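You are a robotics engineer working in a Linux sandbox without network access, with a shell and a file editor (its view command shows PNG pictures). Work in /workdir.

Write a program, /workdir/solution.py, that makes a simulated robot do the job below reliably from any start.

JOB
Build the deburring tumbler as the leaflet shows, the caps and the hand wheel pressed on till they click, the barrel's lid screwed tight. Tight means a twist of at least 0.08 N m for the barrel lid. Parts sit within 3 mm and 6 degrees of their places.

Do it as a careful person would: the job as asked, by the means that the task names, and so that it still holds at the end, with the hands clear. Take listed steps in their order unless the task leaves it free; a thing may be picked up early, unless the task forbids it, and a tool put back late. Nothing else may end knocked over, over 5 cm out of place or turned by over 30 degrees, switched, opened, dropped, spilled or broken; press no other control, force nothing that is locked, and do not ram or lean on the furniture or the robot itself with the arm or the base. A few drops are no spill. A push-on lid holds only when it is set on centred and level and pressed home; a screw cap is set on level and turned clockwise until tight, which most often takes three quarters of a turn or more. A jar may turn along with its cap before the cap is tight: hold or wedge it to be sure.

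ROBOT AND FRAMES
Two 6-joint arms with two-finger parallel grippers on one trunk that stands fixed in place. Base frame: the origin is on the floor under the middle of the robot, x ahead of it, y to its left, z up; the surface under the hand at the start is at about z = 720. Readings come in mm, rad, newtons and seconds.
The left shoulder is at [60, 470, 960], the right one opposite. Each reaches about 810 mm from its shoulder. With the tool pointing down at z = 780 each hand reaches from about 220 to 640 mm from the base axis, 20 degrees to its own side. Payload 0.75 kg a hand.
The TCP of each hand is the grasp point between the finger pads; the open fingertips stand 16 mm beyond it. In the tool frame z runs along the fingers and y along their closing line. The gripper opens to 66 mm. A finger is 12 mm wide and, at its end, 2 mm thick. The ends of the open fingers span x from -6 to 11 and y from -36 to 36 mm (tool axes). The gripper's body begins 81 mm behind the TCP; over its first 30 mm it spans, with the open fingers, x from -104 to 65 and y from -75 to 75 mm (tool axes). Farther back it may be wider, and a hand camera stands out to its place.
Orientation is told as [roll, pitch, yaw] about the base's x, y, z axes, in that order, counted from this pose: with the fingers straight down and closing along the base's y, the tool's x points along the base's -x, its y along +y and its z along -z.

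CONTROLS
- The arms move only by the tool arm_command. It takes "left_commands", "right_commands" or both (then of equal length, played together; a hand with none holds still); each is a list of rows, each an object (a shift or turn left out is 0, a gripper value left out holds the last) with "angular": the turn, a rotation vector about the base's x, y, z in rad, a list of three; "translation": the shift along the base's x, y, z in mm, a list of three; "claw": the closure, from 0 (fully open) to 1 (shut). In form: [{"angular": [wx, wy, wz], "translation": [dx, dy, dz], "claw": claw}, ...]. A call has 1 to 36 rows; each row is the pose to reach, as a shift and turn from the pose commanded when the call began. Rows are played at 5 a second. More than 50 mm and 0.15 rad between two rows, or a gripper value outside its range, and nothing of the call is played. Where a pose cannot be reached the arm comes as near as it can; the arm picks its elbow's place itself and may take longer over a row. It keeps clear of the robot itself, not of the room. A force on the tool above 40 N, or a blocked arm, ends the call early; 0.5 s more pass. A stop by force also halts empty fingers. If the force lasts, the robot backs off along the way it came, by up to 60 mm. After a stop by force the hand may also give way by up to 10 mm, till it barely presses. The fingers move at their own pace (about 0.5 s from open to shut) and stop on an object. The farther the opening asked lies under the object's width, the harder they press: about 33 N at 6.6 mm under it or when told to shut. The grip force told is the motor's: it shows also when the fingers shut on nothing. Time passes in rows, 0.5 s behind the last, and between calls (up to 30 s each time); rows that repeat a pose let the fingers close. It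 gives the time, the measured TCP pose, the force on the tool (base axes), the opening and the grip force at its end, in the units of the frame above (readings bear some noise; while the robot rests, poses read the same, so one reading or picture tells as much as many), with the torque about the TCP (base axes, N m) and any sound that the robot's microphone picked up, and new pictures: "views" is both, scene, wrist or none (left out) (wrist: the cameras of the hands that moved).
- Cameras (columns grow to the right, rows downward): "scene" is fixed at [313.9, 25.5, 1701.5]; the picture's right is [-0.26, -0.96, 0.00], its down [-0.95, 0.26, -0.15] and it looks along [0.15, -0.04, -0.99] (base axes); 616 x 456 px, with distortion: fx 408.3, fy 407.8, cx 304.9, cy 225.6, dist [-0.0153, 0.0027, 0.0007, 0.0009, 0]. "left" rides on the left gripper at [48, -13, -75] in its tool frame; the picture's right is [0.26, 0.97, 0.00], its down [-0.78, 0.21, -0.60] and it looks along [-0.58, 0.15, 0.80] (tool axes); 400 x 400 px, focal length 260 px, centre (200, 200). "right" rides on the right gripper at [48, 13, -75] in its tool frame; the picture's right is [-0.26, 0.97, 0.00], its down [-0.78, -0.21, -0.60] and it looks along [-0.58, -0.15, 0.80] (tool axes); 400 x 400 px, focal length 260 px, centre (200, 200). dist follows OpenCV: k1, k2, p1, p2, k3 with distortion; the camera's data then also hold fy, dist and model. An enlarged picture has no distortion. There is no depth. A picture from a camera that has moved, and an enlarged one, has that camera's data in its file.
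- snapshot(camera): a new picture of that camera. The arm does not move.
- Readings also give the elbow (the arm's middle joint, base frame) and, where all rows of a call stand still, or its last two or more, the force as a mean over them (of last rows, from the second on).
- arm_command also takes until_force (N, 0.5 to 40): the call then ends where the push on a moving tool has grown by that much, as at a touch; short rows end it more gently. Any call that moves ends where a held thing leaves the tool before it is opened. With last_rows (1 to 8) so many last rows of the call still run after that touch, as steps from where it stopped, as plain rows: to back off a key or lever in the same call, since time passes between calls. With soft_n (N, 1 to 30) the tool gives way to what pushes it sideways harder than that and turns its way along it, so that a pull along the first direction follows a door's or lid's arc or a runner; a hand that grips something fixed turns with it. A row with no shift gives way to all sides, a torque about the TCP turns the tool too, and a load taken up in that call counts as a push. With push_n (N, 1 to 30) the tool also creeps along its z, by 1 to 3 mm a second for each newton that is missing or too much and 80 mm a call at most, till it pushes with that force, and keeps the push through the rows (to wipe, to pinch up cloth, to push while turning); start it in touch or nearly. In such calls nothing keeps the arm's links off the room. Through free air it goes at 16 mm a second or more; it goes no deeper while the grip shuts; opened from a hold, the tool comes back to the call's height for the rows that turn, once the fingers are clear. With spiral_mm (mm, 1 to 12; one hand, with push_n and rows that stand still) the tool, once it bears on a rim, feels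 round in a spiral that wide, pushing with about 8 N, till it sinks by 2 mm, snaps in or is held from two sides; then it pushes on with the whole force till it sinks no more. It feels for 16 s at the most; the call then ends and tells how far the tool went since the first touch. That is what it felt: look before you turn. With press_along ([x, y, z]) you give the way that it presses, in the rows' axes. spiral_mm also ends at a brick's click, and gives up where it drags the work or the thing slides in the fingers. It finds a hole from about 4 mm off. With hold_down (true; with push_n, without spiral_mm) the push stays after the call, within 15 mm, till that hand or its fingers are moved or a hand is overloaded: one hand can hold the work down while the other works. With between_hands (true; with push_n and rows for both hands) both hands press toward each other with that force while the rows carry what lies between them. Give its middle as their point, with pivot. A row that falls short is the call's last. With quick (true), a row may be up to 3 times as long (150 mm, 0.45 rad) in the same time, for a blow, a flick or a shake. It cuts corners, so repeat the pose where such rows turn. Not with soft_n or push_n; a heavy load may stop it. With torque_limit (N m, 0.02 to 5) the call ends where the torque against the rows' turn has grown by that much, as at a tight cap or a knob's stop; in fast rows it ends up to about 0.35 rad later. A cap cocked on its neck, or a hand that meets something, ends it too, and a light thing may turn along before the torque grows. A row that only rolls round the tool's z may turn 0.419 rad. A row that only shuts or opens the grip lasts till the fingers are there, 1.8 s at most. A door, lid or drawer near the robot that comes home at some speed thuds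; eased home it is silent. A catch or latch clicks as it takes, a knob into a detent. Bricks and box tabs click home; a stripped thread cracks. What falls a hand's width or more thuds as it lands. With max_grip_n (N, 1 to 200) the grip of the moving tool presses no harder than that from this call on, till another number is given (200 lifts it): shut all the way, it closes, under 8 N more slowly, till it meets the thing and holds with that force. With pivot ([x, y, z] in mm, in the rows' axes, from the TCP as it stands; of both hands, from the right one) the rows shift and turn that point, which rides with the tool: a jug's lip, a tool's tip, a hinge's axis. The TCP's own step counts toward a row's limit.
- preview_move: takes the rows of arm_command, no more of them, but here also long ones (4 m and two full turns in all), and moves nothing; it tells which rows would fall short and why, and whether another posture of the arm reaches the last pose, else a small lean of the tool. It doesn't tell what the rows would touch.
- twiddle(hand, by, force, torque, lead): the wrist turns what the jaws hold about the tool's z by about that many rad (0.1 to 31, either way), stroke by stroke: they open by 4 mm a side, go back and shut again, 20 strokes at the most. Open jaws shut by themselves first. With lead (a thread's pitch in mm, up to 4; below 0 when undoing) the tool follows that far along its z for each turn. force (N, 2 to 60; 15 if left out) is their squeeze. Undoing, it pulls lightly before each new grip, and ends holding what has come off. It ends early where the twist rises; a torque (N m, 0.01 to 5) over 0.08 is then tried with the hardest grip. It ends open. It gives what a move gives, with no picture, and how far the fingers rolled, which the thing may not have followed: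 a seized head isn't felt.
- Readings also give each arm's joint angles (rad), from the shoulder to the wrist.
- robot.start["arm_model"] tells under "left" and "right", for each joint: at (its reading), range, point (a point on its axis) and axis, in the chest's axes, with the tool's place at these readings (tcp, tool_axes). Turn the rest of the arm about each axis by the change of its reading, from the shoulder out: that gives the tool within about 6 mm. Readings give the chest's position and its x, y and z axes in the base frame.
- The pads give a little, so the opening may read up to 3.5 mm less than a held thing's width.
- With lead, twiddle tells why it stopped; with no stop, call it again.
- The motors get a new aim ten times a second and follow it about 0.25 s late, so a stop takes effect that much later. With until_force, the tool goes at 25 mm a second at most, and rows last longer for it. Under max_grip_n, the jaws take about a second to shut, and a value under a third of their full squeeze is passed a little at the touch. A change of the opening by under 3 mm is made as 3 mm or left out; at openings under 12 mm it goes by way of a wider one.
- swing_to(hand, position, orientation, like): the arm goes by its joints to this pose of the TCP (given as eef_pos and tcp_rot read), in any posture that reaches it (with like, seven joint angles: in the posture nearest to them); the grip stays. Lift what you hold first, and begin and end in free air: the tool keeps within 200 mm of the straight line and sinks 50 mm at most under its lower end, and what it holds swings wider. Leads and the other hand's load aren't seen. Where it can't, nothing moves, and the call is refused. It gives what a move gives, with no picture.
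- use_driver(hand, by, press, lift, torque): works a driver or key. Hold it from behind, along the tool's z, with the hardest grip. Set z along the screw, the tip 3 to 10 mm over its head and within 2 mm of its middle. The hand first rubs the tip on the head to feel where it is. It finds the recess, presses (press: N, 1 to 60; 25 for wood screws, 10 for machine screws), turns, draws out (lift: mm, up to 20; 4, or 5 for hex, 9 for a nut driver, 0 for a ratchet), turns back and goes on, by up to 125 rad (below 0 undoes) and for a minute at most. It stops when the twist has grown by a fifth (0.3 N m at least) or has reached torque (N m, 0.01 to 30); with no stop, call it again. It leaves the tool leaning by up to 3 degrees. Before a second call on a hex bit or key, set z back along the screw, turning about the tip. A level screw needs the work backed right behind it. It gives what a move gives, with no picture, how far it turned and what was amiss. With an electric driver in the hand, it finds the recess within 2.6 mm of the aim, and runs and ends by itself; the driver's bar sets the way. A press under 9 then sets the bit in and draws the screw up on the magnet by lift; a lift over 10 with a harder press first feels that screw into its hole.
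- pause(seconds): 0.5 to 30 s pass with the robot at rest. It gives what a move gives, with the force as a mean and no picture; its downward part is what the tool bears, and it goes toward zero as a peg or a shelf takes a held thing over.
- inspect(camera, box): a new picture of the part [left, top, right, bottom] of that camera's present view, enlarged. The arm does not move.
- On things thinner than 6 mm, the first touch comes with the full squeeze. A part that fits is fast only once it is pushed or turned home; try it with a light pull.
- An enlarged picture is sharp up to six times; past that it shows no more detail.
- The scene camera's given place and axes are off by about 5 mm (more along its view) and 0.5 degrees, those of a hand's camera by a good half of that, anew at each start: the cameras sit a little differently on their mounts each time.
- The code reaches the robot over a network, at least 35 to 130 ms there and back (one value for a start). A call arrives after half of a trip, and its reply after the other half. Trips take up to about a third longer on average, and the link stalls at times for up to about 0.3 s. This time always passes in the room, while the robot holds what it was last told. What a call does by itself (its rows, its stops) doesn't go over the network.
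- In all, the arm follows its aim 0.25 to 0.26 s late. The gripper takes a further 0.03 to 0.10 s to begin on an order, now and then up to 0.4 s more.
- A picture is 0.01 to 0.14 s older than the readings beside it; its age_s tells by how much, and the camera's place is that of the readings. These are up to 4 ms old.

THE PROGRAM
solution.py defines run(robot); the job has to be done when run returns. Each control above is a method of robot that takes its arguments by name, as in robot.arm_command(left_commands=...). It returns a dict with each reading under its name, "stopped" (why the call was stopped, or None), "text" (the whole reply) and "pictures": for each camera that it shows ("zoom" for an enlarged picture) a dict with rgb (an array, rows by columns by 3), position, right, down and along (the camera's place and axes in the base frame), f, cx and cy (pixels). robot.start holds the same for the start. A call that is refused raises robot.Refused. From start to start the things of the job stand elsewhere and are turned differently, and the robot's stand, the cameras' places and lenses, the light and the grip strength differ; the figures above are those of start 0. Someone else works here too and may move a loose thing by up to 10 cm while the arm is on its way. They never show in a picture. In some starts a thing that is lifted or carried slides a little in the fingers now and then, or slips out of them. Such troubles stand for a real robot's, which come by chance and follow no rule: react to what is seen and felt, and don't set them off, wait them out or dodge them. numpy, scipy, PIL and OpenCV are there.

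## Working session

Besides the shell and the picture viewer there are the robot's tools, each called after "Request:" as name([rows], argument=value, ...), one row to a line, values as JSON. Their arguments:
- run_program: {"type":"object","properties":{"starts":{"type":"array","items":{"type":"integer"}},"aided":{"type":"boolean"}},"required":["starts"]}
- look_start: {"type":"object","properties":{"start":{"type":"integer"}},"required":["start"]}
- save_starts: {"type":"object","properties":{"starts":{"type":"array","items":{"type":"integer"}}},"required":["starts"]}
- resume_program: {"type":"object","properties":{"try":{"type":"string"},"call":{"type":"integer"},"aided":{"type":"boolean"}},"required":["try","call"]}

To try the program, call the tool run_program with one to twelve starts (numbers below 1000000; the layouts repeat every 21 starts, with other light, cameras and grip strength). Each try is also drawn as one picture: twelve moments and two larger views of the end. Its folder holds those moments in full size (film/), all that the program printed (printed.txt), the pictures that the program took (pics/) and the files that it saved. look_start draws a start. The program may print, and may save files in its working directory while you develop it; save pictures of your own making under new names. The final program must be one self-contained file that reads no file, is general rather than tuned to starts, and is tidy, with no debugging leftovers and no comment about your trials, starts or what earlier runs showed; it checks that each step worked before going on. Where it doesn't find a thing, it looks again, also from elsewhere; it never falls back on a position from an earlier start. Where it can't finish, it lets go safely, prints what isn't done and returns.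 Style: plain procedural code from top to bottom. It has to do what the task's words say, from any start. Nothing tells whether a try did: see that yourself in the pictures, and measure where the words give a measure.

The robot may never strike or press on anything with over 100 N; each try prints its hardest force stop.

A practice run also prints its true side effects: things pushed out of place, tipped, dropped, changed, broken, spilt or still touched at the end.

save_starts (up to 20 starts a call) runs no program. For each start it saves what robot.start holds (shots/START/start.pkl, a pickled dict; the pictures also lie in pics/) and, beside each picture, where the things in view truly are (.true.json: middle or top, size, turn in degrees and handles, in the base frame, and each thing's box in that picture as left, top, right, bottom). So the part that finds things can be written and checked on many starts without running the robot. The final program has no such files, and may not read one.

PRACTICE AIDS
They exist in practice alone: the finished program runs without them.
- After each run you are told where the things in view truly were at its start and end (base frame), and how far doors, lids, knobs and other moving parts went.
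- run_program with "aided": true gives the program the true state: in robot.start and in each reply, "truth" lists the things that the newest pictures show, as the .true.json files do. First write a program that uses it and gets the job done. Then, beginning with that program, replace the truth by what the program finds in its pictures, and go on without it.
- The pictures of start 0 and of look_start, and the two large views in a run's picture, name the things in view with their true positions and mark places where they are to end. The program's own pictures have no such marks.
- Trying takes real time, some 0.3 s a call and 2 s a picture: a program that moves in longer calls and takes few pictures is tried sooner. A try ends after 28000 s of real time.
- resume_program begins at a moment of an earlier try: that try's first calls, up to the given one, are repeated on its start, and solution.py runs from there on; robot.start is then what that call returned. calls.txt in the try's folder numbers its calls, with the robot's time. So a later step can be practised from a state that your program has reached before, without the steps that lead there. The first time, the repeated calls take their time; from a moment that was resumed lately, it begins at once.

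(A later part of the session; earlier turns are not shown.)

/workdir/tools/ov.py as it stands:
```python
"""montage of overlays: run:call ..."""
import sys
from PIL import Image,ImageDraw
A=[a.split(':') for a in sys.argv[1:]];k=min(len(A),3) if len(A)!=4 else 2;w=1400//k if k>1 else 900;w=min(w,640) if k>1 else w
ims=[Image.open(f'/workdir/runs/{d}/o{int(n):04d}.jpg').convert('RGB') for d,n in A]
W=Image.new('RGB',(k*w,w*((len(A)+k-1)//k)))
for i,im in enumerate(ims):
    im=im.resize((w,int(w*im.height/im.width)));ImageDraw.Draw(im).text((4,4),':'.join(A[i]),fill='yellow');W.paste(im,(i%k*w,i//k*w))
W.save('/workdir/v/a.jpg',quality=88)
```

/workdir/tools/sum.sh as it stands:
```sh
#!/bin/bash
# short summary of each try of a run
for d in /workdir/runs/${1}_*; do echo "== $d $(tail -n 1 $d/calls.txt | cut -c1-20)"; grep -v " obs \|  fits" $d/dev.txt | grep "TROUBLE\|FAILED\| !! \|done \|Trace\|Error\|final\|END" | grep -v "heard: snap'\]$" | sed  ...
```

Request:
run_program(starts=[47,58,79], aided=true)

```text
start 47: the program ran to its end; ended at 1877 s after 1317 calls; force stops 0; side effects: none; picture: runs/050_start47/film.png
truly, at the start (base frame, mm): chip pan middle [426.0, 12.0, 730.0], turned -134.0 degrees; bearing block middle [562.0, 150.0, 743.0], turned -115.0 degrees; bearing block middle [519.0, 102.0, 743.0], turned -143.0 degrees; bearing block middle [601.0, 116.0, 743.0], turned -137.0 degrees; bearing block middle [541.0, 60.0, 743.0], turned -129.0 degrees; drive roller middle [587.0, -165.0, 740.0], turned 137.0 degrees; idle roller middle [631.0, -192.0, 740.0], turned 137.0 degrees; tumbler barrel middle [658.0, 15.0, 769.0], turned 77.0 degrees; bearing cap middle [244.0, -158.0, 726.0], turned -144.0 degrees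; bearing cap middle [282.0, -89.0, 726.0], turned -124.0 degrees; bearing cap middle [326.0, -209.0, 726.0], turned -115.0 degrees; bearing cap middle [346.0, -128.0, 726.0], turned -148.0 degrees; hand wheel middle [500.0, -274.0, 729.0], turned 75.0 degrees; barrel lid middle [349.0, -287.0, 727.0], turned 76.0 degrees; tumbler base middle [491.0, -110.0, 730.0], turned -135.0 degrees; roller rest middle [612.0, -174.0, 731.0], turned -133.0 degrees
truly, at the end (base frame, mm): chip pan middle [490.0, -109.0, 740.0], turned -135.0 degrees; bearing block middle [557.0, -73.0, 753.0], turned -135.0 degrees; bearing block middle [528.0, -44.0, 753.0], turned -135.0 degrees; bearing block middle [426.0, -146.0, 753.0], turned -135.0 degrees; bearing block middle [455.0, -176.0, 753.0], turned -135.0 degrees; drive roller middle [483.0, -88.0, 767.0], turned -45.0 degrees; idle roller middle [505.0, -125.0, 767.0], turned 135.0 degrees; tumbler barrel middle [658.0, 15.0, 769.0], turned 77.0 degrees; bearing cap middle [455.0, -176.0, 773.0], turned 45.0 degrees; bearing cap middle [426.0, -146.0, 773.0], turned -135.0 degrees; bearing cap middle [557.0, -73.0, 773.0], turned 45.0 degrees; bearing cap middle [528.0, -44.0, 773.0], turned -135.0 degrees; hand wheel middle [504.0, -271.0, 729.0], turned 71.0 degrees; barrel lid middle [349.0, -287.0, 727.0], turned 76.0 degrees; leaflet middle [684.0, -344.0, 853.0], turned -134.0 degrees; tumbler base middle [491.0, -110.0, 730.0], turned -135.0 degrees
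Trouble: the idle is not where it was
Trouble: the wheel does not go into its place
Trouble: the wheel does not go into its place
Trouble: the wheel does not go into its place
Trouble: the wheel does not go into its place
Trouble: the wheel does not go into its place
Trouble: the wheel does not go into its place
Not done: wheel, barrel, lid

start 58: the program ran to its end; ended at 1047 s after 748 calls; force stops 0; side effects: none; picture: runs/050_start58/film.png
truly, at the start (base frame, mm): chip pan middle [357.0, -49.0, 730.0], turned -131.0 degrees; bearing block middle [478.0, 65.0, 743.0], turned -102.0 degrees; bearing block middle [530.0, 81.0, 743.0], turned -106.0 degrees; bearing block middle [499.0, 129.0, 743.0], turned -141.0 degrees; bearing block middle [520.0, 33.0, 743.0], turned -128.0 degrees; drive roller middle [534.0, -203.0, 740.0], turned 131.0 degrees; idle roller middle [575.0, -234.0, 740.0], turned 131.0 degrees; tumbler barrel middle [604.0, -3.0, 769.0], turned 53.0 degrees; bearing cap middle [259.0, -235.0, 726.0], turned -139.0 degrees; bearing cap middle [280.0, -142.0, 726.0], turned -147.0 degrees; bearing cap middle [324.0, -195.0, 726.0], turned -128.0 degrees; bearing cap middle [379.0, -173.0, 726.0], turned -160.0 degrees; hand wheel middle [376.0, -258.0, 729.0], turned 25.0 degrees; barrel lid middle [452.0, -305.0, 727.0], turned 30.0 degrees; leaflet middle [691.0, -339.0, 853.0], turned -135.0 degrees; roller rest middle [558.0, -214.0, 731.0], turned -139.0 degrees
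truly, at the end (base frame, mm): chip pan middle [491.0, -109.0, 740.0], turned -135.0 degrees; bearing block middle [527.0, -44.0, 753.0], turned -135.0 degrees; bearing block middle [557.0, -74.0, 753.0], turned -135.0 degrees; bearing block middle [425.0, -145.0, 753.0], turned -135.0 degrees; drive roller middle [468.0, -102.0, 767.0], turned 135.0 degrees; idle roller middle [507.0, -124.0, 767.0], turned -45.0 degrees; tumbler barrel middle [494.0, -106.0, 797.0], turned 134.0 degrees; bearing cap middle [425.0, -145.0, 773.0], turned -135.0 degrees; bearing cap middle [527.0, -44.0, 773.0], turned -135.0 degrees; bearing cap middle [557.0, -74.0, 773.0], turned -135.0 degrees; hand wheel middle [405.0, -165.0, 767.0], turned 135.0 degrees; barrel lid middle [526.0, -75.0, 797.0], turned 135.0 degrees; roller rest middle [558.0, -214.0, 731.0], turned -138.0 degrees; leaflet middle [691.0, -339.0, 853.0], turned -135.0 degrees; tumbler base middle [491.0, -110.0, 730.0], turned -135.0 degrees
Trouble: the pan is not where it was
The tumbler is built.

start 79: the program ran to its end; ended at 1117 s after 878 calls; force stops 0; side effects: none; picture: runs/050_start79/film.png
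truly, at the start (base frame, mm): chip pan middle [357.0, -49.0, 730.0], turned -131.0 degrees; bearing block middle [478.0, 65.0, 743.0], turned -102.0 degrees; bearing block middle [530.0, 81.0, 743.0], turned -106.0 degrees; bearing block middle [499.0, 129.0, 743.0], turned -141.0 degrees; bearing block middle [520.0, 33.0, 743.0], turned -128.0 degrees; drive roller middle [534.0, -203.0, 740.0], turned 131.0 degrees; idle roller middle [575.0, -234.0, 740.0], turned 131.0 degrees; tumbler barrel middle [604.0, -3.0, 769.0], turned 53.0 degrees; bearing cap middle [259.0, -235.0, 726.0], turned -139.0 degrees; bearing cap middle [280.0, -142.0, 726.0], turned -147.0 degrees; bearing cap middle [324.0, -195.0, 726.0], turned -128.0 degrees; bearing cap middle [379.0, -173.0, 726.0], turned -160.0 degrees; hand wheel middle [376.0, -258.0, 729.0], turned 25.0 degrees; barrel lid middle [452.0, -305.0, 727.0], turned 30.0 degrees; tumbler base middle [491.0, -110.0, 730.0], turned -135.0 degrees; roller rest middle [558.0, -214.0, 731.0], turned -139.0 degrees
truly, at the end (base frame, mm): chip pan middle [492.0, -109.0, 740.0], turned -135.0 degrees; bearing block middle [527.0, -43.0, 753.0], turned -135.0 degrees; bearing block middle [456.0, -175.0, 753.0], turned -135.0 degrees; bearing block middle [558.0, -74.0, 753.0], turned -135.0 degrees; bearing block middle [426.0, -145.0, 753.0], turned -135.0 degrees; drive roller middle [469.0, -102.0, 767.0], turned 135.0 degrees; idle roller middle [507.0, -125.0, 767.0], turned -45.0 degrees; tumbler barrel middle [496.0, -105.0, 797.0], turned 135.0 degrees; bearing cap middle [456.0, -175.0, 773.0], turned -135.0 degrees; bearing cap middle [426.0, -145.0, 773.0], turned -135.0 degrees; bearing cap middle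 [527.0, -43.0, 773.0], turned -135.0 degrees; bearing cap middle [558.0, -74.0, 773.0], turned -135.0 degrees; hand wheel middle [405.0, -165.0, 767.0], turned 135.0 degrees; barrel lid middle [528.0, -74.0, 797.0], turned 135.0 degrees; roller rest middle [558.0, -214.0, 731.0], turned -139.0 degrees; leaflet middle [691.0, -339.0, 853.0], turned -135.0 degrees
Trouble: the pan is not where it was
Trouble: the left arm did not get there: stopped in row 4 (left hand): the held thing left the tool; the commanded pose is now the measured one
Trouble: the barrel is not seen in the fingers as it was taken
The tumbler is built.
```

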